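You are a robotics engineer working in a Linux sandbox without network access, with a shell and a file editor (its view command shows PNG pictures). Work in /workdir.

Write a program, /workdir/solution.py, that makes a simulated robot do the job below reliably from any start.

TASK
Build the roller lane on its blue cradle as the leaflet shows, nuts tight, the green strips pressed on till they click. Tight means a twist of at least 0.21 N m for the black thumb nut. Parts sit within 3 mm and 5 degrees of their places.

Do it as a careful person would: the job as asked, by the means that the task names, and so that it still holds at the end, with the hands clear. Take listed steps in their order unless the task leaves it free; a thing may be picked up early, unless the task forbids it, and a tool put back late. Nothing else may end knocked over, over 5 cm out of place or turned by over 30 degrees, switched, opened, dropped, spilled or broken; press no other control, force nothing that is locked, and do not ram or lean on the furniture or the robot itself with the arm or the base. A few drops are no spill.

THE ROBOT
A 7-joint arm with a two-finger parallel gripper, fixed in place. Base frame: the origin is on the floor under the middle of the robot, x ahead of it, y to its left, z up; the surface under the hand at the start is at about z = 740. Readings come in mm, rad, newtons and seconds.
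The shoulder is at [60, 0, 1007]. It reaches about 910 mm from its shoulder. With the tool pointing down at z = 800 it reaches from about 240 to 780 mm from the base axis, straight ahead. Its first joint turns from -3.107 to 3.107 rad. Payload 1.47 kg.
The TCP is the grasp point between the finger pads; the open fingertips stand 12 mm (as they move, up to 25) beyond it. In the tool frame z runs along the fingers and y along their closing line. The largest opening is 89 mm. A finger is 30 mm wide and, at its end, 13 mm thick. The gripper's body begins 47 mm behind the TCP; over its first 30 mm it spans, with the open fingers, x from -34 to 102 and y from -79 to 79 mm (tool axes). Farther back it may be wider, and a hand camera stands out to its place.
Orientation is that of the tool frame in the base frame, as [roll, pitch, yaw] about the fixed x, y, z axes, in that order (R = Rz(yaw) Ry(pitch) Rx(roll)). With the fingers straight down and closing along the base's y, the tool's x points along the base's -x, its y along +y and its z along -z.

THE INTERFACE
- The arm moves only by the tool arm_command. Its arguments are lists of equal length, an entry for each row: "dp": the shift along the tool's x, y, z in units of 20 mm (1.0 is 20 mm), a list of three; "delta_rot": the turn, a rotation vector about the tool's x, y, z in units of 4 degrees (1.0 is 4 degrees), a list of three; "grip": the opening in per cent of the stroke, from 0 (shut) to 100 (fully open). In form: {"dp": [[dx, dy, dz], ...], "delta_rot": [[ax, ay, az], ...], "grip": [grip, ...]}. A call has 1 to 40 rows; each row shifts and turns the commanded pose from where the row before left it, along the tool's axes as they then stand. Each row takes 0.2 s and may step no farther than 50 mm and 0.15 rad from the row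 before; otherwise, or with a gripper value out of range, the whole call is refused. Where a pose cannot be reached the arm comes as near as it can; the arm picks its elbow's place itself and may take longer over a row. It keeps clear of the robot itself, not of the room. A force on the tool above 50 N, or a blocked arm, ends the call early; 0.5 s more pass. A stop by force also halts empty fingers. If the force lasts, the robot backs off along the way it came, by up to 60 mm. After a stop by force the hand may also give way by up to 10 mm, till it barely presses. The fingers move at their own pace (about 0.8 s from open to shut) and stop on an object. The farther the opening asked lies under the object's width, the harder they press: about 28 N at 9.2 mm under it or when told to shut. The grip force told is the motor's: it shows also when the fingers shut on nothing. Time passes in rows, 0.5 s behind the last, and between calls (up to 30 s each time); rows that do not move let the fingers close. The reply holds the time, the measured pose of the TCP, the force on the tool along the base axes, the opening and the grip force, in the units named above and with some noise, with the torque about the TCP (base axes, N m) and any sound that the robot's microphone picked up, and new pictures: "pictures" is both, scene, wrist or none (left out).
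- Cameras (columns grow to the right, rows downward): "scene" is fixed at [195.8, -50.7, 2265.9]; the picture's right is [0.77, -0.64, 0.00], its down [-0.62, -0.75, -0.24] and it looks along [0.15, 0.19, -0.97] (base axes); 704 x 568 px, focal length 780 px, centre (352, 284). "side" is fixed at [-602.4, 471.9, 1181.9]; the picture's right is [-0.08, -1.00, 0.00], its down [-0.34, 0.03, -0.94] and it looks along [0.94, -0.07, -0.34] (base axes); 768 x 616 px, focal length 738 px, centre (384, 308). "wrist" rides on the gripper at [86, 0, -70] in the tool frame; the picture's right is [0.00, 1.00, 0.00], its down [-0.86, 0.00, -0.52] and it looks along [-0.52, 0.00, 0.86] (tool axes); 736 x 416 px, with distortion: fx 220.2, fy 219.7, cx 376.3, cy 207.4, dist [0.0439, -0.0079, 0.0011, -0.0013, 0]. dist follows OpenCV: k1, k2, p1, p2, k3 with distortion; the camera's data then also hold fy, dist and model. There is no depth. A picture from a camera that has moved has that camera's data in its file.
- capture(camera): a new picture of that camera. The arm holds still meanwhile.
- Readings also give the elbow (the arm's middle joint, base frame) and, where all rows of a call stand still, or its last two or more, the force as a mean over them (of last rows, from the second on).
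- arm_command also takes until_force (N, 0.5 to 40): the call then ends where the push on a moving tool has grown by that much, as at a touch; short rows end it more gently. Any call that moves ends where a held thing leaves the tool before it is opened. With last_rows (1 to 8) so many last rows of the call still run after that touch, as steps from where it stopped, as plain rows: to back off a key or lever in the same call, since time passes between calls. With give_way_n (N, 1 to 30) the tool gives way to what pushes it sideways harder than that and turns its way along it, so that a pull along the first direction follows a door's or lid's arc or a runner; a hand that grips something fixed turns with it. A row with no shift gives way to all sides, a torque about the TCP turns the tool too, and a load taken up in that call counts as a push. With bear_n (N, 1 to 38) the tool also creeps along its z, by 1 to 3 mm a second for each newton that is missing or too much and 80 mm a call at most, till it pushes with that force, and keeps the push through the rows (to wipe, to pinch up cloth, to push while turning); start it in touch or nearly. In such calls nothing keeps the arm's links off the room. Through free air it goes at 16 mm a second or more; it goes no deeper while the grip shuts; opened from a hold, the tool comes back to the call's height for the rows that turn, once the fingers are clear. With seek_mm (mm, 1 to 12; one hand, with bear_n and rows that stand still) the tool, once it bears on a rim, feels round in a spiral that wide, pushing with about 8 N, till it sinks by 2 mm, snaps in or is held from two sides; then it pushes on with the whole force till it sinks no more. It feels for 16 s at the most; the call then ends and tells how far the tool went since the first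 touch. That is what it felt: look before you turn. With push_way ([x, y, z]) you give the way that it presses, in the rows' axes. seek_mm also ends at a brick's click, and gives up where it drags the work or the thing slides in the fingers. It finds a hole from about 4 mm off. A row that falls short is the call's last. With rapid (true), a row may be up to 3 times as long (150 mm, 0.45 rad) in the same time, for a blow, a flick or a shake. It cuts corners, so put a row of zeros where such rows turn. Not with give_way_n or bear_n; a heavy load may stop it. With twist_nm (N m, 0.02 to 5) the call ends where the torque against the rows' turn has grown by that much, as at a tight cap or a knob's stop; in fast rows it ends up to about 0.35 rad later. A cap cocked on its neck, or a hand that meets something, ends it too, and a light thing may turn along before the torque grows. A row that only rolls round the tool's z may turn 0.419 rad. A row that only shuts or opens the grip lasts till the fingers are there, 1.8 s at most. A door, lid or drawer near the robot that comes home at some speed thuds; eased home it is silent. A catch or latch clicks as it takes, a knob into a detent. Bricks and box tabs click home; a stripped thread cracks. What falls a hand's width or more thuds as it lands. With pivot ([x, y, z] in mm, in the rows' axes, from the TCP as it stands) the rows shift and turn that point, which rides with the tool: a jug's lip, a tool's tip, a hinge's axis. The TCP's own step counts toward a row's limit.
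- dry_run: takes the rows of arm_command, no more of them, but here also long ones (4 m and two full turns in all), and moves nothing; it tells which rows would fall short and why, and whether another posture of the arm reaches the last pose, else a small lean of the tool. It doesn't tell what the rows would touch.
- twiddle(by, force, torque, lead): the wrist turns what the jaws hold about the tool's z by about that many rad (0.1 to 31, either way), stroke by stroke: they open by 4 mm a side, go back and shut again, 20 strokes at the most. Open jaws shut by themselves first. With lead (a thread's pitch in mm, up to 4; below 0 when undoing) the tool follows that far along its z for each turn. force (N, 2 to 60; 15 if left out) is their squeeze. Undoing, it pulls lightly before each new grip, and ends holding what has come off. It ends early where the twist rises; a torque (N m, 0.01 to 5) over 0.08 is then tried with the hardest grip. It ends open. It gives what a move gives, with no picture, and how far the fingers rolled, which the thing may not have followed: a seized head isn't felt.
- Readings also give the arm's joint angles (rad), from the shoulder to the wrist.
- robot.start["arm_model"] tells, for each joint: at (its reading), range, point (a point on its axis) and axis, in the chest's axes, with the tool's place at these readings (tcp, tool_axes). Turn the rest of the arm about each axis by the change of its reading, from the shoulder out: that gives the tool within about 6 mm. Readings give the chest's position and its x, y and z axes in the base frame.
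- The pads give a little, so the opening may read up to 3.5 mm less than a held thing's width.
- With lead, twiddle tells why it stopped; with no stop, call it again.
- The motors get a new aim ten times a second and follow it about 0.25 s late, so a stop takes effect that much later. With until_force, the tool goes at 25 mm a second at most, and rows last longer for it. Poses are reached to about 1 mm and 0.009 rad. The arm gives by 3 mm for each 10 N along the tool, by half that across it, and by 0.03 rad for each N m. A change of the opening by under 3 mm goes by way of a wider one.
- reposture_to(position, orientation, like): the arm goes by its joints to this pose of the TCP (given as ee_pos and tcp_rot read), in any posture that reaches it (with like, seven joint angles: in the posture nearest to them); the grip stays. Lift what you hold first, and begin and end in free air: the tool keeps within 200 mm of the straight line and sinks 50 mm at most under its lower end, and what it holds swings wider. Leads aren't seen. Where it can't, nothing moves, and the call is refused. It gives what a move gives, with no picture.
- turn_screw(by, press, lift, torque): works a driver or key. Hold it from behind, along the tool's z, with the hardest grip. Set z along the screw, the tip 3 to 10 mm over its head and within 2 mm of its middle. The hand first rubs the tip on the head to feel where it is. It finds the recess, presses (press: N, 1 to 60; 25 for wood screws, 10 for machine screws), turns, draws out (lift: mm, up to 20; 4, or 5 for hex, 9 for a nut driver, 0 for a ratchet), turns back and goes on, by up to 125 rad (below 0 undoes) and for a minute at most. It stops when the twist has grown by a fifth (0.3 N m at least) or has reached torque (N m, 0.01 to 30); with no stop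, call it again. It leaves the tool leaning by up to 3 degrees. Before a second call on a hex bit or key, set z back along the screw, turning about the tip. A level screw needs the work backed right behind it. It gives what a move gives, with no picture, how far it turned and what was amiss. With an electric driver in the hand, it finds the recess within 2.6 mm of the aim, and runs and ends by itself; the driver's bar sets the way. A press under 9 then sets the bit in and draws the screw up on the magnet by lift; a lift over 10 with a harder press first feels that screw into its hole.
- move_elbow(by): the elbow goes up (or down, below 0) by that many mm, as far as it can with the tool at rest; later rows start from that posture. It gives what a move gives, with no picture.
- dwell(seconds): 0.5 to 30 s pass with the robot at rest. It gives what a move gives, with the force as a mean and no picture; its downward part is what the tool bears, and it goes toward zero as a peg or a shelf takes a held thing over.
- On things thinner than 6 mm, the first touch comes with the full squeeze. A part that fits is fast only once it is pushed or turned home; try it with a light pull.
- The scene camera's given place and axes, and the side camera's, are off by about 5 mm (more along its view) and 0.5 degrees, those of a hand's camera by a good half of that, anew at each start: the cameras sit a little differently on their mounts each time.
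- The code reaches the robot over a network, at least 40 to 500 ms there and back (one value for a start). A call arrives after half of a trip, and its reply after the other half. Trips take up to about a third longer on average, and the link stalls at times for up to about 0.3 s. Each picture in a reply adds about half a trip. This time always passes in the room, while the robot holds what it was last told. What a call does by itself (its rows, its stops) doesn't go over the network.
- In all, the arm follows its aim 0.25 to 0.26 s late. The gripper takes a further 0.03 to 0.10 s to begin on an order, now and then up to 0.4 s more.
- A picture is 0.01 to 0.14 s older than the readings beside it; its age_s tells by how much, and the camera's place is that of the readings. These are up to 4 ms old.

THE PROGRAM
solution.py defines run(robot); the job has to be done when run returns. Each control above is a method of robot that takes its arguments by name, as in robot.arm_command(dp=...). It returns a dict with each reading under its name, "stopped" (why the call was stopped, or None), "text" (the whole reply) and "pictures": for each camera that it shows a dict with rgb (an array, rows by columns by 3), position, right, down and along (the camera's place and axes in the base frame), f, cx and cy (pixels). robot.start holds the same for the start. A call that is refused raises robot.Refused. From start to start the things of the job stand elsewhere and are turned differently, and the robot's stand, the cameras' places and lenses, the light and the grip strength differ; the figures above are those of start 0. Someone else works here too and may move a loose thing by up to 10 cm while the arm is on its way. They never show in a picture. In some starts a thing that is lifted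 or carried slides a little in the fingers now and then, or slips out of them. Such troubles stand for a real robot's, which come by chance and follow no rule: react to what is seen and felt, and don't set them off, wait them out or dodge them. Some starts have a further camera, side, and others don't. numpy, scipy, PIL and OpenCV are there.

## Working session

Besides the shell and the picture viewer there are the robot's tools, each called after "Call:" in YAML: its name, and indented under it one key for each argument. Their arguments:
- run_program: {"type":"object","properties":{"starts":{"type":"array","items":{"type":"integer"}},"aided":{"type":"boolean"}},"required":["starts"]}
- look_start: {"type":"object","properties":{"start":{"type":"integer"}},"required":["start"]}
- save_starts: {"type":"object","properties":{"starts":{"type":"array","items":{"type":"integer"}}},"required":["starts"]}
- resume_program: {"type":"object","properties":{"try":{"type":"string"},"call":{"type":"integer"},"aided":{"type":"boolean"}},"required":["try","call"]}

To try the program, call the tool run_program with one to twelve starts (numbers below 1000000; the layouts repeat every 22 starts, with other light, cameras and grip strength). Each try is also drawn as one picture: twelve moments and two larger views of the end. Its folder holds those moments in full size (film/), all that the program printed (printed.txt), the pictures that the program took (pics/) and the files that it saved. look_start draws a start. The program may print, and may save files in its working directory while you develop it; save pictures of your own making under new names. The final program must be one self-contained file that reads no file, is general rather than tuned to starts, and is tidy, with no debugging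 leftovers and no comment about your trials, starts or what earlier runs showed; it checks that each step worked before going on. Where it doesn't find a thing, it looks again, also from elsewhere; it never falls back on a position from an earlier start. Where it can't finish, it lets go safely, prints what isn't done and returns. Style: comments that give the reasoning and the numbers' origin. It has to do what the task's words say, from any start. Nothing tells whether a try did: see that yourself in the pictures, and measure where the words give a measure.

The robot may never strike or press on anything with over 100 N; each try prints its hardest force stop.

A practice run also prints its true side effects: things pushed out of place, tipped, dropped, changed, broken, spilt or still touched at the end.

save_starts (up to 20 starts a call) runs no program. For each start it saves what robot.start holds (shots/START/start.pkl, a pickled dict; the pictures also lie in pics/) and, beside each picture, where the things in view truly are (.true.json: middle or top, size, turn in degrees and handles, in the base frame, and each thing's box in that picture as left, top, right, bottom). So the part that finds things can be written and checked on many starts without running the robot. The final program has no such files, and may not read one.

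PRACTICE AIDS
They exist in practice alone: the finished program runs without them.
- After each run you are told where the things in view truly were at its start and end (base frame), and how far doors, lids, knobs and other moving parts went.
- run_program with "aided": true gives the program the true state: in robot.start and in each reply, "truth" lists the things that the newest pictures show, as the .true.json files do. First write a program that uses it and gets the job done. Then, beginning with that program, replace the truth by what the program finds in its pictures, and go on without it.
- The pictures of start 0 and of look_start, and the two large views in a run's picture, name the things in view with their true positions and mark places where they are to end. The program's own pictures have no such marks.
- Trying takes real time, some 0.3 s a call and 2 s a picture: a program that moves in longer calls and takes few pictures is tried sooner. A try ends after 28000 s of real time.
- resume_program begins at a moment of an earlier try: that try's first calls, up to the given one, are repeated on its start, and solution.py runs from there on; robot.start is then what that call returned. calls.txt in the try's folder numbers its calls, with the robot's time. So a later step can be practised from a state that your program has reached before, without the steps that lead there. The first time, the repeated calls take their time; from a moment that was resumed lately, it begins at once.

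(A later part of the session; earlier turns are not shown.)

```bash
cd /workdir && ls && wc -l src/*.py && cat src/70_hand.py
```

```text
bak
cols.pkl
dev
final.py
lay.py
mk.sh
o1.txt
o2.txt
pics
res.sh
runs
shots
solution.py
src
start0
t.png
tmp
tools_m.py
   161 src/10_geom.py
    42 src/20_parts.py
   366 src/30_sight.py
   209 src/40_arm.py
   122 src/50_kinds.py
   260 src/60_bench.py
   433 src/70_hand.py
   254 src/80_build.py
  1847 total


# ---------------------------------------------------------------- looking, carrying and gripping

FLATTEST = -np.cos(np.radians(59))                  # leaning more, the gripper's body would touch the bench
AWKWARD = 6.0                                       # a grasp that costs more only lays the part down in the open
RISKY = 16.0                                        # one that costs more than this may shoot it out of the pads


@dataclasses.dataclass
class Grasp:
    cost: float
    tool: np.ndarray           # where the hand shuts
    grip: np.ndarray           # the tool's pose in the part's frame once it has shut
    width: int                 # of the part between the pads
    opening: int
    goal: np.ndarray           # where the part is to go


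class Worker:
    """The arm and the hand camera at the bench."""

    def __init__(self, robot):
        self.robot, self.arm, self.bench, self.camera = robot, Arm(robot), Bench(), Camera()
        self.kin, self.cradle = self.arm.kin, None
        self.held, self.grip, self.width, self.havens = None, None, None, None
        self.doubted = np.eye(4)                       # where a part last seemed to have gone from under the hand

    # -- getting about

    def bodies(self):
        """The shapes that move with the tool, each with its pose in the tool frame."""
        load = [(self.held.kind.shape, shift(z=self.held.kind.sag) @ inv(self.grip))] if self.held else []
        return [(hand(round(self.arm.width)), np.eye(4))] + load

    def travel(self, goal):
        """Up, across and down, as low as passes everything: what slips from there does not fall far."""
        bench, start, bodies = self.bench, self.arm.aim, self.bodies()
        margin = 14 if self.held else 6                # a held part may have slid down or tipped

        def over(T, height):
            return lifted(T, max(0, BENCH + height - min(bottom(s, T @ D) for s, D in bodies)))

        def over_cradle(T):                            # there is room there to turn even a rail round
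            return frame((*bench.site[:2, 3], T[2, 3]), T[:3, :3])

        # At 50 mm it passes over a nut that someone has moved, and at 80 mm over any part.
        routes = list(itertools.product((np.copy, over_cradle), range(50, 320, 15)))
        # What can roll is not carried along the bench's edge, where it would end up on the floor.
        if self.held and self.held.kind.shape.cylinders and distance(start, goal) > 150:
            routes = [(bench.inshore, height) for height in range(50, 115, 15)] + routes
        for detour, height in routes:
            A, B = over(start, height), over(goal, height)
            stops = [A, detour(A), detour(B), B]
            way = [T for P, Q in zip(stops, stops[1:]) for T in self.kin.between(P, Q, 15, 4, self.arm.roll)]
            if all(bench.room(s, T @ D, self.held, margin) >= margin for T in way[::-4] + way for s, D in bodies) \
                    and all(self.kin.solve(T) is not None for T in way[::-8]):
                for T in stops + [over(goal, min(height, 80))]:
                    if distance(T, self.arm.aim) > 0.2 or angle_between(T, self.arm.aim) > 0.1:
                        self.arm.move(T, 25 if self.held else 40)
                return self.arm.lower(self.arm.aim[2, 3] - goal[2, 3])
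        raise Trouble("there is no clear way")

    def unwind(self):
        """The arm picks its elbow's place itself, and near the robot may wind its first, third and fifth joints
        up against each other.  Beyond a quarter turn it does not come back, and loses reach."""
        if max(np.abs(self.arm.reply["joint angles"])[[2, 4]]) > 1.3 and self.cradle:
            arm, middle = self.arm, self.cradle.middle
            high = hand_down(middle + 280 * UP, self.toward_robot(middle))      # the tool strays as the posture changes
            try:
                self.travel(high)
            except Trouble:                            # folded up against the robot, it can still go up and outward
                way = 150 * UP + 100 * unit((arm.pose[:3, 3] - self.kin.shoulder) * (1, 1, 0))
                arm.move(frame(way) @ arm.aim, 20)
            arm.repose(high)

    def capture(self):
        picture = self.robot.capture(camera="wrist")["pictures"]["wrist"]
        return View(picture, self.camera, (hand(round(self.arm.width)), self.arm.pose))

    def look(self, point, facing, away, side=0.0, leans=(0, 15, 30, 40, -15, -30), high=12):
        """A view, as a list, of the point from `away` mm; empty if the arm gets to no such place.

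        The fingers fill the picture's lower part, so the point is put `high` degrees over its middle."""
        self.unwind()
        eye = apply(spin(1, high - CAMERA_SLANT), (0, side, -away))
        for lean in leans:
            T = hand_down(point, facing, lean) @ frame(eye - CAMERA_AT)
            # A wrist that is nearly straight may flip over.
            if self.kin.reaches(T, bend=0.15) and self.bench.room(hand(round(self.arm.width)), T, most=20) >= 20:
                with contextlib.suppress(Trouble):
                    self.travel(T)
                    return [self.capture()]
        return []

    def toward_robot(self, point):
        return self.kin.bearing(point) + 180

    def look_about(self, point, away):
        """Views of the point from three places in a triangle, so that any edge is seen from two sides."""
        facing = self.toward_robot(point)
        for away in (away, away + 50):
            views = self.look(point, facing, away, leans=(36, 28, 20), high=24) \
                or self.look(point, facing, away, leans=(-22,))
            views += self.look(point, facing, away, -0.35 * away) + self.look(point, facing, away, 0.35 * away)
            if len(views) > 1:
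                return views
        raise Trouble("the camera does not get there")

    def look_closely(self, thing, away=175):
        return self.look_about(thing.middle, away + 0.3 * thing.kind.shape.radius)

    # -- finding things

    def spot_cradle(self, views, near):
        """The cradle's pose if the views show it within 300 mm of that frame, else None."""
        for _, T in Plan(views, near, (-300, 300), (-300, 300)).candidates(CRADLE, np.eye(4), 10, 360, 1):
            T = fit(CRADLE, T, views, LEVEL)
            if match(CRADLE, T, views)[0] > 0.5:
                return T
        return None

    def find_cradle(self):
        """Seeks the cradle in the start's pictures, else from a ring of places, and takes a look at it."""
        start, kin = self.robot.start, self.kin
        views = [View(picture, Camera(), (hand(round(start["width"])), pose_of(start)) if name == "wrist" else None)
                 for name, picture in start["pictures"].items()]
        # Nothing is known yet of what stands on the bench; the leaflet, 264 mm high, is the tallest thing.
        self.arm.move(lifted(self.arm.aim, max(1, BENCH + 310 - self.arm.aim[2, 3])))
        self.arm.jaws(0)
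        self.bench.site = shift(*self.arm.aim[:2, 3], BENCH)
        for bearing in (None, 0, 45, -45, 90):
            if bearing is not None:
                point = apply(shift(*kin.shoulder[:2], BENCH) @ spin(2, bearing), (450, 0, 0))
                views = self.look(point, bearing + 180, 380, leans=(15, 30))
            plan = Plan(views, shift(*kin.shoulder[:2], BENCH), (-400, 800), (-800, 800), 5.0)
            for _, guess in plan.candidates(CRADLE, np.eye(4), 10, 360, 1) if views else ():
                above = self.look(guess[:3, 3], self.toward_robot(guess[:3, 3]), 380, leans=(15, 30, 0))
                T = self.spot_cradle(above, guess) if above else None
                if T is not None:
                    return T
        raise Trouble("the cradle was not found")

    def track_cradle(self, views):
        """The cradle stands loose: it creeps as parts go on, and someone may move it.  What is on it goes along."""
        bench, cradle = self.bench, self.cradle
        T, agreement = bench.follow(cradle, views, 4)
        if agreement < 0.4:
            views = self.look_about(cradle.middle, 290)
            T, agreement = bench.follow(cradle, views, 10)
            T = T if agreement >= 0.4 else self.spot_cradle(views, cradle.pose)
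        if T is None:
            raise Trouble("the cradle was not found")
        motion = T @ inv(cradle.pose)
        for thing in bench.things:
            if thing.fitted:
                thing.pose = motion @ thing.pose

    def overview(self):
        """Views of the whole bench from high up, which keeps the hand over the leaflet."""
        views = []
        for x, y in ((-380, 0), (-380, 210), (0, 190), (380, 210), (380, 0), (0, 0)):
            point = apply(self.bench.site, (x, y, 0))
            for nearer in (0, 80, 160):
                aim = point + nearer * unit((self.kin.shoulder - point) * (1, 1, 0))
                view = self.look(aim, self.toward_robot(aim), 375, leans=(18, 30, 0))
                views += view
                if view:
                    break
        return views

    def survey(self):
        """Finds the cradle, sets the hand camera right by it, and finds all the other things."""
        bench, cradle = self.bench, self.find_cradle()
        bench.site = cradle if apply(inv(cradle), self.kin.shoulder)[1] < 0 else cradle @ spin(2, 180)
        self.arm.repose(self.arm.aim)
        views = self.overview()
        # Seen from all round, an error of the camera's mount shows apart from the cradle's own place.
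        point = apply(cradle, (20, 0, 16))
        for turn, lean in ((-125, 0), (-65, 25), (0, -10), (65, 25), (125, 0)):
            views += self.look(point, self.toward_robot(point) + turn, 215, leans=(lean, 10))
        cradle = fit(CRADLE, fit(CRADLE, cradle, views, LEVEL), views, LEVEL, reach=5, calibrate=True)
        if min(match(CRADLE, cradle, [view])[0] for view in views[-5:]) < 0.5:
            self.camera.mount = np.zeros(6)
            raise Trouble("the cradle did not stay in its place")
        self.cradle = Thing(CRADLES, cradle, fitted=True)
        bench.things.append(self.cradle)
        bench.discover(bench.plan_of(views))
        bench.chart(views)
        # The hand could run into a thing that it does not know of.
        if any(map(bench.missing, SOUGHT)):
            self.search()

    def search(self, near=None):
        """Looks for what is missing: about the place where it was last known, then all over the bench."""
        bench, doubtful = self.bench, []
        self.arm.jaws(0)
        for point in ([] if near is None else [near]) + [None]:
            views = self.overview() if point is None else self.look_about(np.r_[point[:2], BENCH], 270)
            bench.recheck(views, point)
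            plan = bench.plan_of(views, point)
            bench.discover(plan, [LEAFLETS, TRAYS])
            # It may lie among other things, or in an odd pose, so a part is believed only from close by.
            for kind in bench.lacking():
                for _, guess in bench.guesses(kind, plan, anywhere=True)[:2 if point is not None else 4]:
                    with contextlib.suppress(Trouble):
                        if bench.missing(kind):
                            close = bench.plan_of(self.look_closely(guess), guess.middle, 60 + kind.shape.radius)
                            doubtful += bench.discover(close, [kind], anywhere=True, hints=[guess.pose])
            if not bench.lacking():
                return
        # It is nowhere to be seen clearly, so it is likeliest where it is half hidden or in deep shade.
        for quality, thing in sorted(doubtful, key=lambda d: -d[0]):
            if quality > thing.kind.least / 2 and bench.missing(thing.kind) and self.plan(thing, [thing.pose], RISKY):
                bench.things.append(thing)

    def lose(self, thing, why):
        """Forgets where a thing was and seeks it; the step then starts afresh."""
        self.bench.forget(thing)
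        self.search(thing.middle)
        raise Trouble(f"the {thing.kind.name} {why}")

    # -- picking up

    def hand_room(self, thing, opening, T):
        """The room that the hand has at T, and on the last of its way there, from all but that thing."""
        return min(self.bench.room(hand(opening), lifted(T, dz), thing) for dz in (0, 12, 30))

    def can_let_go(self, thing, width, T):
        need = 0.5 if T[2, 2] < FLATTEST else 5.5      # a hand that is nearly level comes down on its side
        return T[2, 2] < -0.1 and self.kin.reaches(T) and self.hand_room(thing, min(width + 6, STROKE), T) > need

    def plan(self, thing, goals, worst=np.inf):
        """The best grasp with which the thing can be taken from where it lies to one of the goals, or None."""
        kind, bench, kin = thing.kind, self.bench, self.kin
        near = [(shape, inv(T)) for shape, T in bench.shapes(thing) if gap(shape, T, kind.shape, thing.pose, 45) < 45]
        lies = bench.room(kind.shape, lifted(thing.pose, 2), thing, 0)

        @functools.lru_cache(maxsize=None)
        def goal_for(i):
            _, grip, width = kind.grips[i]
            # The goals come best first, but one that spares the last joint a quarter turn moves up by 20.
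            for k in sorted(range(len(goals)), key=lambda k: k + 10 * (abs(kin.roll(goals[k] @ grip)) // 45)):
                if self.can_let_go(thing, width, goals[k] @ grip):
                    return goals[k]
            return None

        best = None
        for cost, i, twist, opening in kind.options:
            if cost >= worst:
                break
            _, grip, width = kind.grips[i]
            tool = thing.pose @ twist @ grip
            cost += abs(kin.roll(tool)) / 100 + 3 * sum(distance(tool, T) < 8 for T in thing.tried)
            # The quick tests come first.
            if cost >= worst or tool[2, 2] > FLATTEST or bottom(hand(opening), tool) < BENCH + 0.5 \
                    or any(shape.gap(apply(D @ tool, fingers(opening)), 1) < 0.5 for shape, D in near) \
                    or goal_for(i) is None or not kin.reaches(tool) or not kin.reaches(lifted(tool, 60)):
                continue
            spare = min(self.hand_room(thing, opening, tool),
                        *(bench.room(shape, tool, thing) for shape in (hand(width), jaw_space(opening))))
            # A part that the pads turn must have room for that.
            turned = bench.room(kind.shape, lifted(thing.pose @ twist, 2), thing, 0)
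            cost += 2 * max(3.5 - spare, 0) + max(lies - turned, 0)
            if spare > 0.5 and cost < worst and gap(hand(opening), tool, kind.shape, thing.pose) > 0.5:
                best, worst = Grasp(cost, tool, grip, width, opening, goal_for(i)), cost
        return best

    def hover(self, thing, grasp):
        """How far over the grasp the open fingers are clear of the thing's top."""
        return apply(thing.pose, thing.kind.shape.hull)[:, 2].max() + 10 - bottom(hand(grasp.opening), grasp.tool)

    def approach(self, thing, goals, worst):
        """Measures the thing anew and brings the open hand over it.  Tells the grasp, if there is one."""
        arm, bench, kind = self.arm, self.bench, thing.kind
        arm.jaws(kind.grips[0][2] + 12)
        views = self.look_closely(thing)
        self.unwind()
        arm.repose(arm.aim)
        pose, agreement = bench.measure(thing, views)
        if agreement < 0.35:
            self.lose(thing, "was not where it had been")
        thing.pose = pose
        if bench.recheck(views, thing.middle):
            self.search(thing.middle)
        if thing not in bench.things:
            raise Trouble(f"the {kind.name} had to be sought anew")
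        grasp = self.plan(thing, goals, worst)
        if grasp is None:
            return None
        arm.jaws(grasp.opening)
        self.travel(lifted(grasp.tool, self.hover(thing, grasp)))
        # Someone may have moved it while the hand was on its way.  If it was then found at the same
        # place again, the hand's shade had only made it seem so.
        views.append(self.capture())
        seen, agreement = bench.follow(thing, views[-1:], 15)
        if (agreement < 0.4 or distance(seen, pose) > 5 or angle_between(seen, pose) > 5) \
                and distance(pose, self.doubted) > 5:
            self.doubted = pose
            self.lose(thing, "was not under the hand")
        thing.pose = bench.measure(thing, views, 4)[0]
        grasp.tool = thing.pose @ inv(pose) @ grasp.tool
        return grasp

    def pick(self, thing, goals, worst=np.inf):
        """Takes the thing up so that it can go to one of the goals, and tells which; None if no grasp allows that."""
        arm, kind, grasp = self.arm, thing.kind, self.approach(thing, goals, worst)
        if grasp is None:
            return None
        rise = self.hover(thing, grasp)
        arm.settle(lifted(grasp.tool, rise - 6))
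        thing.tried.append(grasp.tool)
        arm.lower(rise - 6)
        arm.jaws(0)
        # The pads centre the part and square it to them; along them it stays as it lay.
        slack = (inv(grasp.tool) @ arm.pose)[:3, 3]
        self.held, self.width, self.havens = thing, grasp.width, self.havens_for(thing, thing.pose)
        self.grip = grasp.grip @ shift(slack[0], 0, slack[2])
        self.check_hold()
        # Straight out of its holder or notch.  No part weighs over 3 N, so one that pulls back is fast.
        if arm.feel(45 if kind is STOPS else 20, 9, 5) and self.holds():
            thing.fast = True
            self.let_go()
            raise Trouble(f"the {kind.name} is held fast")
        self.check_hold()
        thing.tried.clear()
        return grasp.goal

    def holds(self):
        # The pads give, so the opening reads up to 3.5 mm less than the part's width.
        return max(self.width - 4, 1.5) < self.arm.width < self.width + 2.5

    def check_hold(self):
        self.held.pose = self.arm.pose @ inv(self.grip)
        if not self.holds():
            raise Trouble(f"the {self.held.kind.name} is not in the fingers")

    def carry(self, goal, height):
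        """Brings the held part over its goal, and sees there how it sits in the fingers by now."""
        self.travel(lifted(goal, height) @ self.grip)
        self.check_hold()
        view, shape = self.capture(), self.held.kind.shape
        # The camera looks along a rail or strip, which hides a slide.  The seat levels those by touch.
        if shape.radius < 100:
            slide = slide_in_fingers(shape, self.held.pose, self.arm.pose @ shift(z=17), view)
            if np.linalg.norm(slide[:3, 3]) > 1.6 or angle_between(slide, np.eye(4)) > 2.5:    # less is noise
                self.grip = self.grip @ shift(z=17) @ inv(slide) @ shift(z=-17)
        return view

    def let_go(self):
        """Opens just enough to free the part, and draws the fingers back."""
        thing, self.held = self.held, None
        thing.pose = self.arm.pose @ inv(self.grip)
        self.arm.jaws(min(self.width + 6, STROKE))
        self.arm.move(self.arm.aim @ shift(z=-30), 8)

    def put_down(self, goal):
        """Sets the held part down by feel."""
        thing = self.held
        height = (35 if thing.kind is STOPS else 20) + thing.kind.sag      # clear of its holder or of a notch
        self.carry(goal, height)
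        self.arm.settle(lifted(goal, height - 4) @ self.grip)
        self.arm.feel(-height - 2, 4, 2)
        self.check_hold()
        self.let_go()
        thing.pose = goal                              # an early touch only means that it had slid down

    def drag(self, thing):
        """Draws a part that the fingers cannot get round into the open, with the shut fingertips on its top."""
        arm, bench, start = self.arm, self.bench, thing.pose
        body, ways = apply(start, thing.kind.shape.corners[0]), bench.ways_out(thing)
        top = np.r_[body[:, :2].mean(0), body[:, 2].max() + tip_depth(0)]

        def frees(way):
            thing.pose = frame(way[0]) @ start
            grasp, thing.pose = self.plan(thing, [thing.pose], AWKWARD), start
            return grasp is not None

        for way, stroke in itertools.chain(filter(frees, ways), ways):
            for x, y, turn in itertools.product(both_ways((0, 5, 9)), both_ways((0, 5, 9)), (0, 90, 180, 270)):
                T = hand_down(top, heading(way) + turn) @ shift(x, y)
                path = [T] + self.kin.between(T, frame(stroke) @ T, 10)
                # What rolls must stay under the fingertips, which together measure 30 by 26 mm.
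                if (np.abs(apply(inv(path[-1]), top + way)[:2]) < (14, 12)).all() \
                        and all(bench.room(hand(0), P, thing) > 1.5 for P in path) \
                        and self.kin.reaches(T) and self.kin.reaches(path[-1]):
                    arm.jaws(0)
                    self.travel(lifted(T, 15))
                    arm.settle(lifted(T, 12))
                    arm.feel(-25, 3)
                    arm.wipe(stroke, 5)
                    arm.move(lifted(arm.aim, 30), 8)
                    thing.pose = frame(way) @ start
                    return
        raise Trouble(f"there is no way to get at the {thing.kind.name}")

    def put_by(self, thing):
        """Moves a thing to a free spot near the robot; one that has fallen over, upright if that can be done."""
        kind, shoulder = thing.kind, self.kin.shoulder
        rests = {NUTS: [np.eye(4), LYING_NUT], STRIPS: [np.eye(4), LYING_STRIP], STOPS: [LYING_STOP]}
        for rest in rests.get(kind, [kind.rests[0][0]]):
            # With its top to one side, a lying part is taken next by a hand that leans sideways, which suits the wrist.
            spots = [T for T in self.bench.free_spots(thing, rest, self.cradle.pose, shoulder)
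                     if rest[2, 2] > 0.9 or abs(T[:2, 2] @ unit(shoulder[:2] - T[:2, 3])) < 0.45]
            goal = self.pick(thing, spots, RISKY)
            if goal is not None:
                thing.put_by = True
                return self.put_down(goal)
        self.drag(thing)
        raise Trouble(f"the {kind.name} had to be drawn into the open")

    def havens_for(self, thing, origin):
        """Yields, without end, poses in which the held part can be laid down again; each is tried once in turn.

        Where it came from is the best, unless that was on the lane, where it had only fallen."""
        kind = thing.kind
        rest = min((rest for rest, _ in kind.rests), key=lambda T: round(angle_between(at_rest(origin, T), origin)))
        if gap(kind.shape, origin, LANE, self.cradle.pose) > 0:
            yield origin
        while True:
            yield from (T for T in self.bench.free_spots(thing, rest, self.cradle.pose, self.kin.shoulder)
                        if self.can_let_go(thing, self.width, T @ self.grip))
            yield origin

    def empty_hand(self):
        """After a mishap: lays down the part that is still held, or seeks the one that was lost."""
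        thing = self.held
        if thing is not None and self.holds():
            self.put_down(next(self.havens))
        elif thing is not None:
            self.let_go()
            self.bench.forget(thing)
            self.search(thing.middle)
```

```bash
cd /workdir && cat src/50_kinds.py && cat src/40_arm.py
```

```text
# ---------------------------------------------------------------- how each part is found and handled

@dataclasses.dataclass(eq=False)
class Kind:
    name: str
    shape: Shape
    count: int = 1
    rests: tuple = ()          # poses in which it lies still, each with the height of the plane to seek it on
    span: int = 180            # degrees after which its outline from above repeats
    twin: np.ndarray = None    # a motion that leaves that outline the same, though not the thing
    least: float = 0.28        # the least product of plan score and outline match that counts as found
    grips: tuple = ()          # (cost, pose of the tool in its frame, its thickness between the pads)
    twists: tuple = ()         # (cost, turn of the tool that the shutting pads take out again, play a side)
    turns: tuple = (0, 180)    # turns about the upright in which it fits its seat
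    entry: float = 0.0         # height over its seat at which it first meets the lane
    home: float = 0.0          # stopped higher than this over its seat, it is caught on something
    press: float = 0.0         # N with which it is pushed home if it has entered and still sticks
    sag: float = 0.0           # how far it can slide down between the pads unseen, beyond the 9 mm allowed for any
    probes: tuple = ()         # sideways shifts to try when it is caught

    def options(self):
        """Every grip with every twist, the cheapest first: cost, number of the grip, twist and opening."""
        return sorted(((cost + extra, i, twist, round(min(width + 2 * play, STROKE)))
                       for i, (cost, _, width) in enumerate(self.grips) for extra, twist, play in self.twists),
                      key=lambda option: option[0])


def grips(width, about, lows, xs, pitches, corner=15.0, extra=0.0):
    """Grips across y of the part's frame `about`, with the fingertips' lowest corner at the heights `lows`.

    They may be moved along the part by xs and pitched, which reaches farther but holds worse."""
    return [(extra + 0.5 * (low - lows[0]) + abs(x) / 16 + abs(pitch) / 10,
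             about @ hand_down((x, 0, low + corner * abs(np.sin(np.radians(pitch)))), yaw, pitch)
             @ shift(z=-tip_depth(width)), width)
            for low, x, pitch, yaw in itertools.product(lows, both_ways(xs), both_ways(pitches), (0, 180))]


def twists(line, rolls, skews, plays):
    """Turns of the tool about the gripped line and about the upright.  The pads turn the part to suit.

    Askew, the 30 mm wide pads need 0.26 mm more play for each degree, and the part shows them a wider face."""
    return [(abs(roll) / 5 + abs(skew) / 5 + k, frame(line) @ spin(2, skew) @ spin(0, roll) @ inv(frame(line)),
             play + 0.26 * abs(skew) + 0.0035 * skew ** 2)
            for roll, skew, (k, play) in itertools.product(both_ways(rolls), both_ways(skews), enumerate(plays))]


def both_ways(values):
    return sorted({sign * v for v in values for sign in (1, -1)}, key=abs)


def around(*radii):
    return [(0, 0)] + [(r * np.cos(t), r * np.sin(t)) for r in radii for t in np.arange(6) * np.pi / 3 + r]


def rollers(name, shape, count):
    # The fingertips go 7.7 mm past the axis, which leaves them 3 mm over the bench.  One that lies
    # close along the tray is taken by its end, or with the fingertips over the tray's floor.
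    # The axle has 0.5 mm of play in its slots and the hubs 1 mm between the rails; if it misses either,
    # it stops 8 mm or more too high.  Only along the pads can it be off by more than seeking makes up for.
    return Kind(name, shape, count, rests=[(shift(z=11), 16), (shift(z=37), 37), (shift(z=56), 56)], twin=shift(z=11),
                grips=grips(22, shift(), (-7.7, -5.5), (0, 14, 28), (10, 20, 30, 45))
                + grips(22, shift(), (-9,), (10, 24), (55,))
                + grips(22, shift(), (-7.7, -5.5, -3.5, -2), (0, 14, 28, 38, 47), (0,)),
                twists=twists((0, 0, 0), (0, 6, 12, 18), (0, 13, 26, 39, 50), (6, 3.5, 2)),
                entry=18, home=7, press=16, probes=[(x, 0) for x in both_ways((0, 2, 4, 7, 10))])


# How parts lie that have fallen over.  Taken with the tool leaning one way, and set down with it
# leaning the other way, they are upright again.
LYING_NUT = shift(-36.4, 0, 9.4) @ spin(1, 79.6)           # on the rims of its head and its stem
UPTURNED_NUT = shift(z=44) @ spin(1, 180)
LYING_STOP = shift(-45, 0, 7) @ spin(1, 90) @ spin(2, 90)
LYING_STRIP = shift(0, 11, 5) @ spin(0, 90)
ROUND = range(0, 360, 30)

RAILS = Kind("rail", RAIL, 2, rests=[(shift(z=z), z + 2) for z in (0, 16, 34, 50)], twin=shift(y=-16) @ spin(2, 180),
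             grips=grips(3, shift(y=-29.5), (8,), (0, 40), (0, 10, 20)),
             twists=twists((0, -29.5, 20), (0, 4, 8), (0,), (9, 4)),
             turns=(0,), entry=19, home=8, sag=17, probes=around(1.2))
# A nut slides down its stud to 7.4 mm over the rail, where the thread takes it.
NUTS = Kind("thumb nut", NUT, 4, span=360,
            rests=[(np.eye(4), 37), (shift(z=26.4), 63), (LYING_NUT, 15), (lifted(LYING_NUT, 16), 31),
                   (UPTURNED_NUT, 43), (lifted(UPTURNED_NUT, 12), 55)],
            grips=grips(30, shift(), (32.5,), (0,), (0, 10, 20, 30, 40), 0)
            + grips(30, inv(LYING_NUT), (5, 9, 11.5, 14), (0, 6, 12), (0, 10, 20), extra=3)
            + grips(19, inv(LYING_NUT) @ shift(-31), (5, 8, 10.5), (0, 5, 10), (0, 10, 20), extra=4)
            + grips(44, shift(z=22) @ spin(1, -90) @ spin(2, 90), (-5, -1, 3), (0, 5, 10), (0,), extra=5)
            + grips(19, inv(UPTURNED_NUT), (16,), (4,), (45,), extra=3),
            twists=[(k, spin(2, turn), play) for turn in ROUND for k, play in enumerate((8, 3, 1.5))],
            turns=ROUND, entry=17, home=12, probes=around(1.2))
WHITES, REDS = rollers("white roller", WHITE_ROLLER, 6), rollers("red roller", RED_ROLLER, 2)
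# A strip's groove takes the rail from 1 mm off, and it clicks only within 3 mm of its place along it.
STRIPS = Kind("guide strip", STRIP, 2, rests=[(np.eye(4), 18), (LYING_STRIP, 8), (shift(z=64), 82)],
              grips=grips(10, shift(), (9,), (0, 30, 60), (0, 10, 20))
              + grips(22, inv(LYING_STRIP), (2,), (0, 45, 88), (0, 10, 20)),
              twists=twists((0, 0, 15), (0, 6), (0,), (8, 4)),
              entry=9, home=4, press=20, sag=4,
              probes=sorted(itertools.product(both_ways((0, 3, 6, 9)), both_ways((0, 1, 2))),
                            key=lambda p: abs(p[0]) / 2.5 + abs(p[1]))[:17])
STOPS = Kind("end stop", STOP, 1, rests=[(shift(z=9), 60), (LYING_STOP, 10)], span=360, least=0.15,
             grips=grips(14, shift(), (48,), (0, 20), (0, 15, 30), 0)
             + grips(84, inv(LYING_STOP), (1.5,), (0,), (0, 40, 50), extra=3),
             twists=twists((0, 0, 56), (0,), (0,), (8, 4)), entry=21, home=12, probes=around(1.2))
CRADLES, HOLDERS = Kind("cradle", CRADLE), Kind("holder", HOLDER)
TRAYS = Kind("tray", TRAY, rests=[(np.eye(4), 9)], least=0.12)
LEAFLETS = Kind("leaflet", LEAFLET, rests=[(LEAFLET_LEAN, 0)], least=0.18,
                twin=inv(LEAFLET_LEAN) @ shift(y=143) @ spin(2, 180) @ LEAFLET_LEAN)
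# Big pale things come first, so that their corners are not taken for rollers.
SOUGHT = [RAILS, LEAFLETS, STRIPS, STOPS, REDS, WHITES, NUTS, TRAYS]

ROLLER_ROW = [WHITES] * 4 + [REDS, WHITES, WHITES, REDS]           # on the leaflet, from the open end to the stop
# The leaflet's steps 2 to 7, with each part's seat in the cradle's frame.  The nuts go crosswise.
# The strips follow the rails, which end up 0.6 mm outward on their studs.
STEPS = ([(RAILS, spin(2, side) @ shift(0, 79, 16)) for side in (0, 180)]
         + [(NUTS, shift(x, y, 19)) for x, y in STUDS]
         + [(kind, shift(x, 0, 37) @ spin(2, 90)) for x, kind in zip(SLOTS, ROLLER_ROW)]
         + [(STRIPS, shift(0, y, 44)) for y in (50.1, -50.1)]
         + [(STOPS, shift(178.6, 0, 7.5) @ spin(2, 90))])
LANE = Shape(boxes=[(-162, 162, -98, 98, 0, 66), (162, 192, -44, 44, 0, 74)])       # the room that it takes up


# ---------------------------------------------------------------- the arm

STROKE = 89.0
CAMERA_AT, CAMERA_SLANT = np.array([86.0, 0.0, -70.0]), 31         # in the tool frame, from the task


class Trouble(Exception):
    """A step did not work out.  It can be tried again after a new look."""


def tip_depth(width):
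    """How far the fingertips stand beyond the TCP: they swing on 52.6 mm links, deepest at 20 mm."""
    return 25.2 - 52.6 + np.sqrt(52.6 ** 2 - ((width - 20) / 2) ** 2)


@functools.lru_cache(maxsize=None)
def hand(width):
    """The gripper at that opening: fingers, knuckles and links, then its body and the camera."""
    h, t = width / 2, tip_depth(width)
    return Shape(boxes=mirrored([(-15, 15, h, h + 13, t - 42, t), (-16, 16, h, h + 22, t - 52, t - 34),
                                 (-16, 16, 0.7 * h, 0.6 * h + 36, -60, t - 50)])
                 + [(-38, 38, -56, 56, -220, -47), (38, 106, -30, 30, -130, -54)])


@functools.lru_cache(maxsize=None)
def jaw_space(width):
    """The space between the pads, which they sweep as they shut."""
    return Shape(boxes=[(-15, 15, -width / 2, width / 2, tip_depth(width) - 40, tip_depth(width))])


@functools.lru_cache(maxsize=None)
def fingers(width):
    """Points on the last 40 mm of the fingers."""
    skin = hand(width).skin
    return skin[skin[:, 2] > tip_depth(width) - 40]


def hand_down(p, facing, lean=0.0):
    """The tool at p with its fingers down and its camera looking toward `facing` (degrees).

    A lean above 0 tips the fingers toward the camera's side, so that the camera looks more steeply down."""
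    return frame(p) @ spin(2, facing) @ spin(1, 180 + lean)


def pose_of(reply):
    return frame(reply["ee_pos"], Rotation.from_euler("xyz", reply["tcp_rot"]).as_matrix())


def wrapped(degrees):
    return (degrees + 180) % 360 - 180


class Kinematics:
    """The arm with its elbow straight above the line from shoulder to wrist (third joint at 0)."""

    def __init__(self, start):
        model, chest = start["arm_model"], np.array(start["chest position"])
        self.at, self.limits = np.array(model["at"]), np.array(model["range"])
        self.points, self.axes = np.array(model["point"]) + chest, unit(model["axis"])
        self.tool = frame(np.array(model["tcp"]) + chest,
                          Rotation.from_matrix(np.array(model["tool_axes"]).T).as_matrix())
        self.shoulder, self.wrist = self.points[0], apply(inv(self.tool), self.points[5])

    def bearing(self, p):
        return heading(p - self.shoulder)

    def roll(self, T):
        """About where the last joint stands at that pose (degrees): 0 when the camera faces the robot."""
        return wrapped(self.bearing(T[:3, 3]) - heading(T[:3, 1]) - 90)

    def forward(self, q):
        T, points, axes = np.eye(4), [], []
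        turns = Rotation.from_rotvec(self.axes * (q - self.at)[:, None]).as_matrix()
        for point, axis, R in zip(self.points, self.axes, turns):
            points.append(apply(T, point))
            axes.append(T[:3, :3] @ axis)
            T = T @ frame(point - R @ point, R)
        return T @ self.tool, np.array(points), np.array(axes)

    def solve(self, T):
        """Joint angles for a tool pose, or None near a joint's limit or full stretch."""
        # The sixth joint circles the tool's axis, and by the arm model gets 648 mm from the shoulder at most.
        x, y, z = apply(inv(T), self.shoulder)
        if np.hypot(np.hypot(x, y) - np.hypot(*self.wrist[:2]), z - self.wrist[2]) > 646:
            return None
        if np.linalg.norm((apply(T, (0, 0, -150)) - self.shoulder)[:2]) < 200:     # too near the robot's own body
            return None
        q = np.array([np.radians(self.bearing(T[:3, 3])), 0.3, 0, 1.8, 0, 1.0, np.radians(self.roll(T))])
        free = [0, 1, 3, 4, 5, 6]
        for _ in range(20):
            now, points, axes = self.forward(q)
            turn = Rotation.from_matrix(T[:3, :3] @ now[:3, :3].T).as_rotvec()
            error = np.r_[T[:3, 3] - now[:3, 3], 300 * turn]                   # a rad counts as 300 mm
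            if np.linalg.norm(error) < 0.5:
                inside = (q > self.limits[:, 0] + 0.08).all() and (q < self.limits[:, 1] - 0.08).all()
                return q if inside else None
            J = np.vstack([np.cross(axes, now[:3, 3] - points).T, 300 * axes.T])[:, free]
            d = np.linalg.solve(J.T @ J + 30 * np.eye(6), J.T @ error)
            q[free] += d / max(1.0, np.abs(d).max() / 0.4)
        return None

    def reaches(self, T, bend=-np.pi):
        """Whether the arm gets there with turning room left in its last joint, and its sixth bent by over `bend`.

        To bend the wrist backward, the arm swings its elbow round, unless it is well stretched and goes straight."""
        q = self.solve(T) if abs(self.roll(T)) < 135 else None
        if q is None or q[5] <= bend:
            return False
        forward, sideways = np.sin(q[5]) * np.cos(q[4]), np.sin(q[5]) * np.sin(q[4])
        return forward > -0.1 or abs(sideways) < 0.15 and q[3] < 2.5

    def between(self, A, B, step, turn=7.0, roll=None):
        """Poses on the straight way from A to B, turning the way round that the last joint allows."""
        sweep = wrapped(self.bearing(B[:3, 3]) - self.bearing(A[:3, 3]))
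        yaw = sweep - self.roll(B) + (self.roll(A) if roll is None else roll + wrapped(self.roll(A) - roll))
        tilt = Rotation.from_matrix((inv(A) @ spin(2, -yaw) @ B)[:3, :3]).as_rotvec()
        n = int(max(distance(A, B) / step, (abs(yaw) + np.degrees(np.linalg.norm(tilt))) / turn)) + 1
        return [frame(A[:3, 3] + t * (B[:3, 3] - A[:3, 3]),
                      spin(2, t * yaw)[:3, :3] @ A[:3, :3] @ Rotation.from_rotvec(t * tilt).as_matrix())
                for t in np.arange(1, n + 1) / n]


class Arm:
    """Moves in the base frame.  Rows count from the commanded pose, so that is tracked as `aim`."""

    def __init__(self, robot):
        self.robot, self.kin, self.snaps = robot, Kinematics(robot.start), 0
        self.note(robot.start)
        self.aim, self.opening = self.pose, self.width

    def note(self, reply):
        self.reply, self.pose, self.width = reply, pose_of(reply), reply["width"]
        self.roll = np.degrees(reply["joint angles"][6])
        self.snaps += "snap" in str(reply.get("heard"))

    def rows(self, poses, **how):
        """Runs through the poses, one a row; tells whether the robot ended the move early."""
        for i in range(0, len(poses), 40):
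            part = poses[i:i + 40]
            steps = [inv(A) @ B for A, B in zip([self.aim] + part, part)]
            self.note(self.robot.arm_command(
                dp=[(D[:3, 3] / 20).tolist() for D in steps],
                delta_rot=[(Rotation.from_matrix(D[:3, :3]).as_rotvec(degrees=True) / 4).tolist() for D in steps],
                grip=[100 * min(self.opening / STROKE, 1)] * len(steps), **how))
            if self.reply["stopped"] or distance(self.pose, part[-1]) > 12:
                # The aim is now where the tool got to.  On a straight way down, its line is known exactly.
                straight = "until_force" in how and angle_between(self.aim, part[-1]) < 0.1
                way = unit(part[-1][:3, 3] - self.aim[:3, 3])
                along = way * (way @ (self.pose[:3, 3] - self.aim[:3, 3]))
                self.aim = frame(along) @ self.aim if straight else self.pose
                return True
            self.aim = part[-1]
        return False

    def move(self, T, step=40.0):
        """A move through free air, of `step` mm in each 0.2 s."""
        if self.rows(self.kin.between(self.aim, T, step, roll=self.roll)):
            self.back_off(f"a move ended early ({self.reply['stopped'] or 'it fell short'})")

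    def lower(self, depth):
        """Goes down where nothing should be in the way, ready to stop if something is."""
        end = self.aim[2, 3] - depth
        if depth > 0.5 and self.feel(-depth, 6, 2.5) and self.pose[2, 3] > end + 2.5:
            self.back_off("the hand met something on its way down")

    def back_off(self, why):
        """Straight up is the one way that drags nothing along."""
        self.rows(self.kin.between(self.aim, lifted(self.aim, 40), 10))
        raise Trouble(why)

    def settle(self, T, step=15.0):
        """Goes to T.  A move lands up to 1 mm off, which the readings show, so it then makes up for that."""
        self.move(T, step)
        for _ in range(3):
            miss = (T[:3, 3] - self.pose[:3, 3]) * (1, 1, 0)
            if np.linalg.norm(miss) < 0.45:
                break
            self.move(frame(0.7 * miss) @ self.aim)

    def feel(self, dz, force, step=1.0):
        """Goes up or down by dz till the push on the tool has grown by `force`; tells whether it has."""
        return self.rows(self.kin.between(self.aim, lifted(self.aim, dz), step), until_force=force)

    def seek(self, reach):
        """Feels round for a hole under the held part, and pushes it in as far as it goes."""
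        self.note(self.robot.arm_command(dp=[[0, 0, 0]] * 3, delta_rot=[[0, 0, 0]] * 3, grip=[0] * 3, bear_n=8,
                                         seek_mm=reach, push_way=(-UP @ self.aim[:3, :3]).tolist()))
        self.aim = self.pose

    def wipe(self, way, force):
        """Moves by `way` while bearing down with that force."""
        self.rows([self.aim] * 3 + self.kin.between(self.aim, frame(way) @ self.aim, 7), bear_n=force)
        self.aim = self.pose

    def jaws(self, opening):
        self.opening = opening
        self.rows([self.aim])

    def repose(self, T):
        """Takes the plain posture at T, which also makes the aim exactly known again."""
        like = self.kin.solve(T)
        if like is not None:
            with contextlib.suppress(self.robot.Refused):
                self.note(self.robot.reposture_to(
                    position=T[:3, 3].tolist(), like=like.tolist(),
                    orientation=Rotation.from_matrix(T[:3, :3]).as_euler("xyz").tolist()))
                self.aim = T
```

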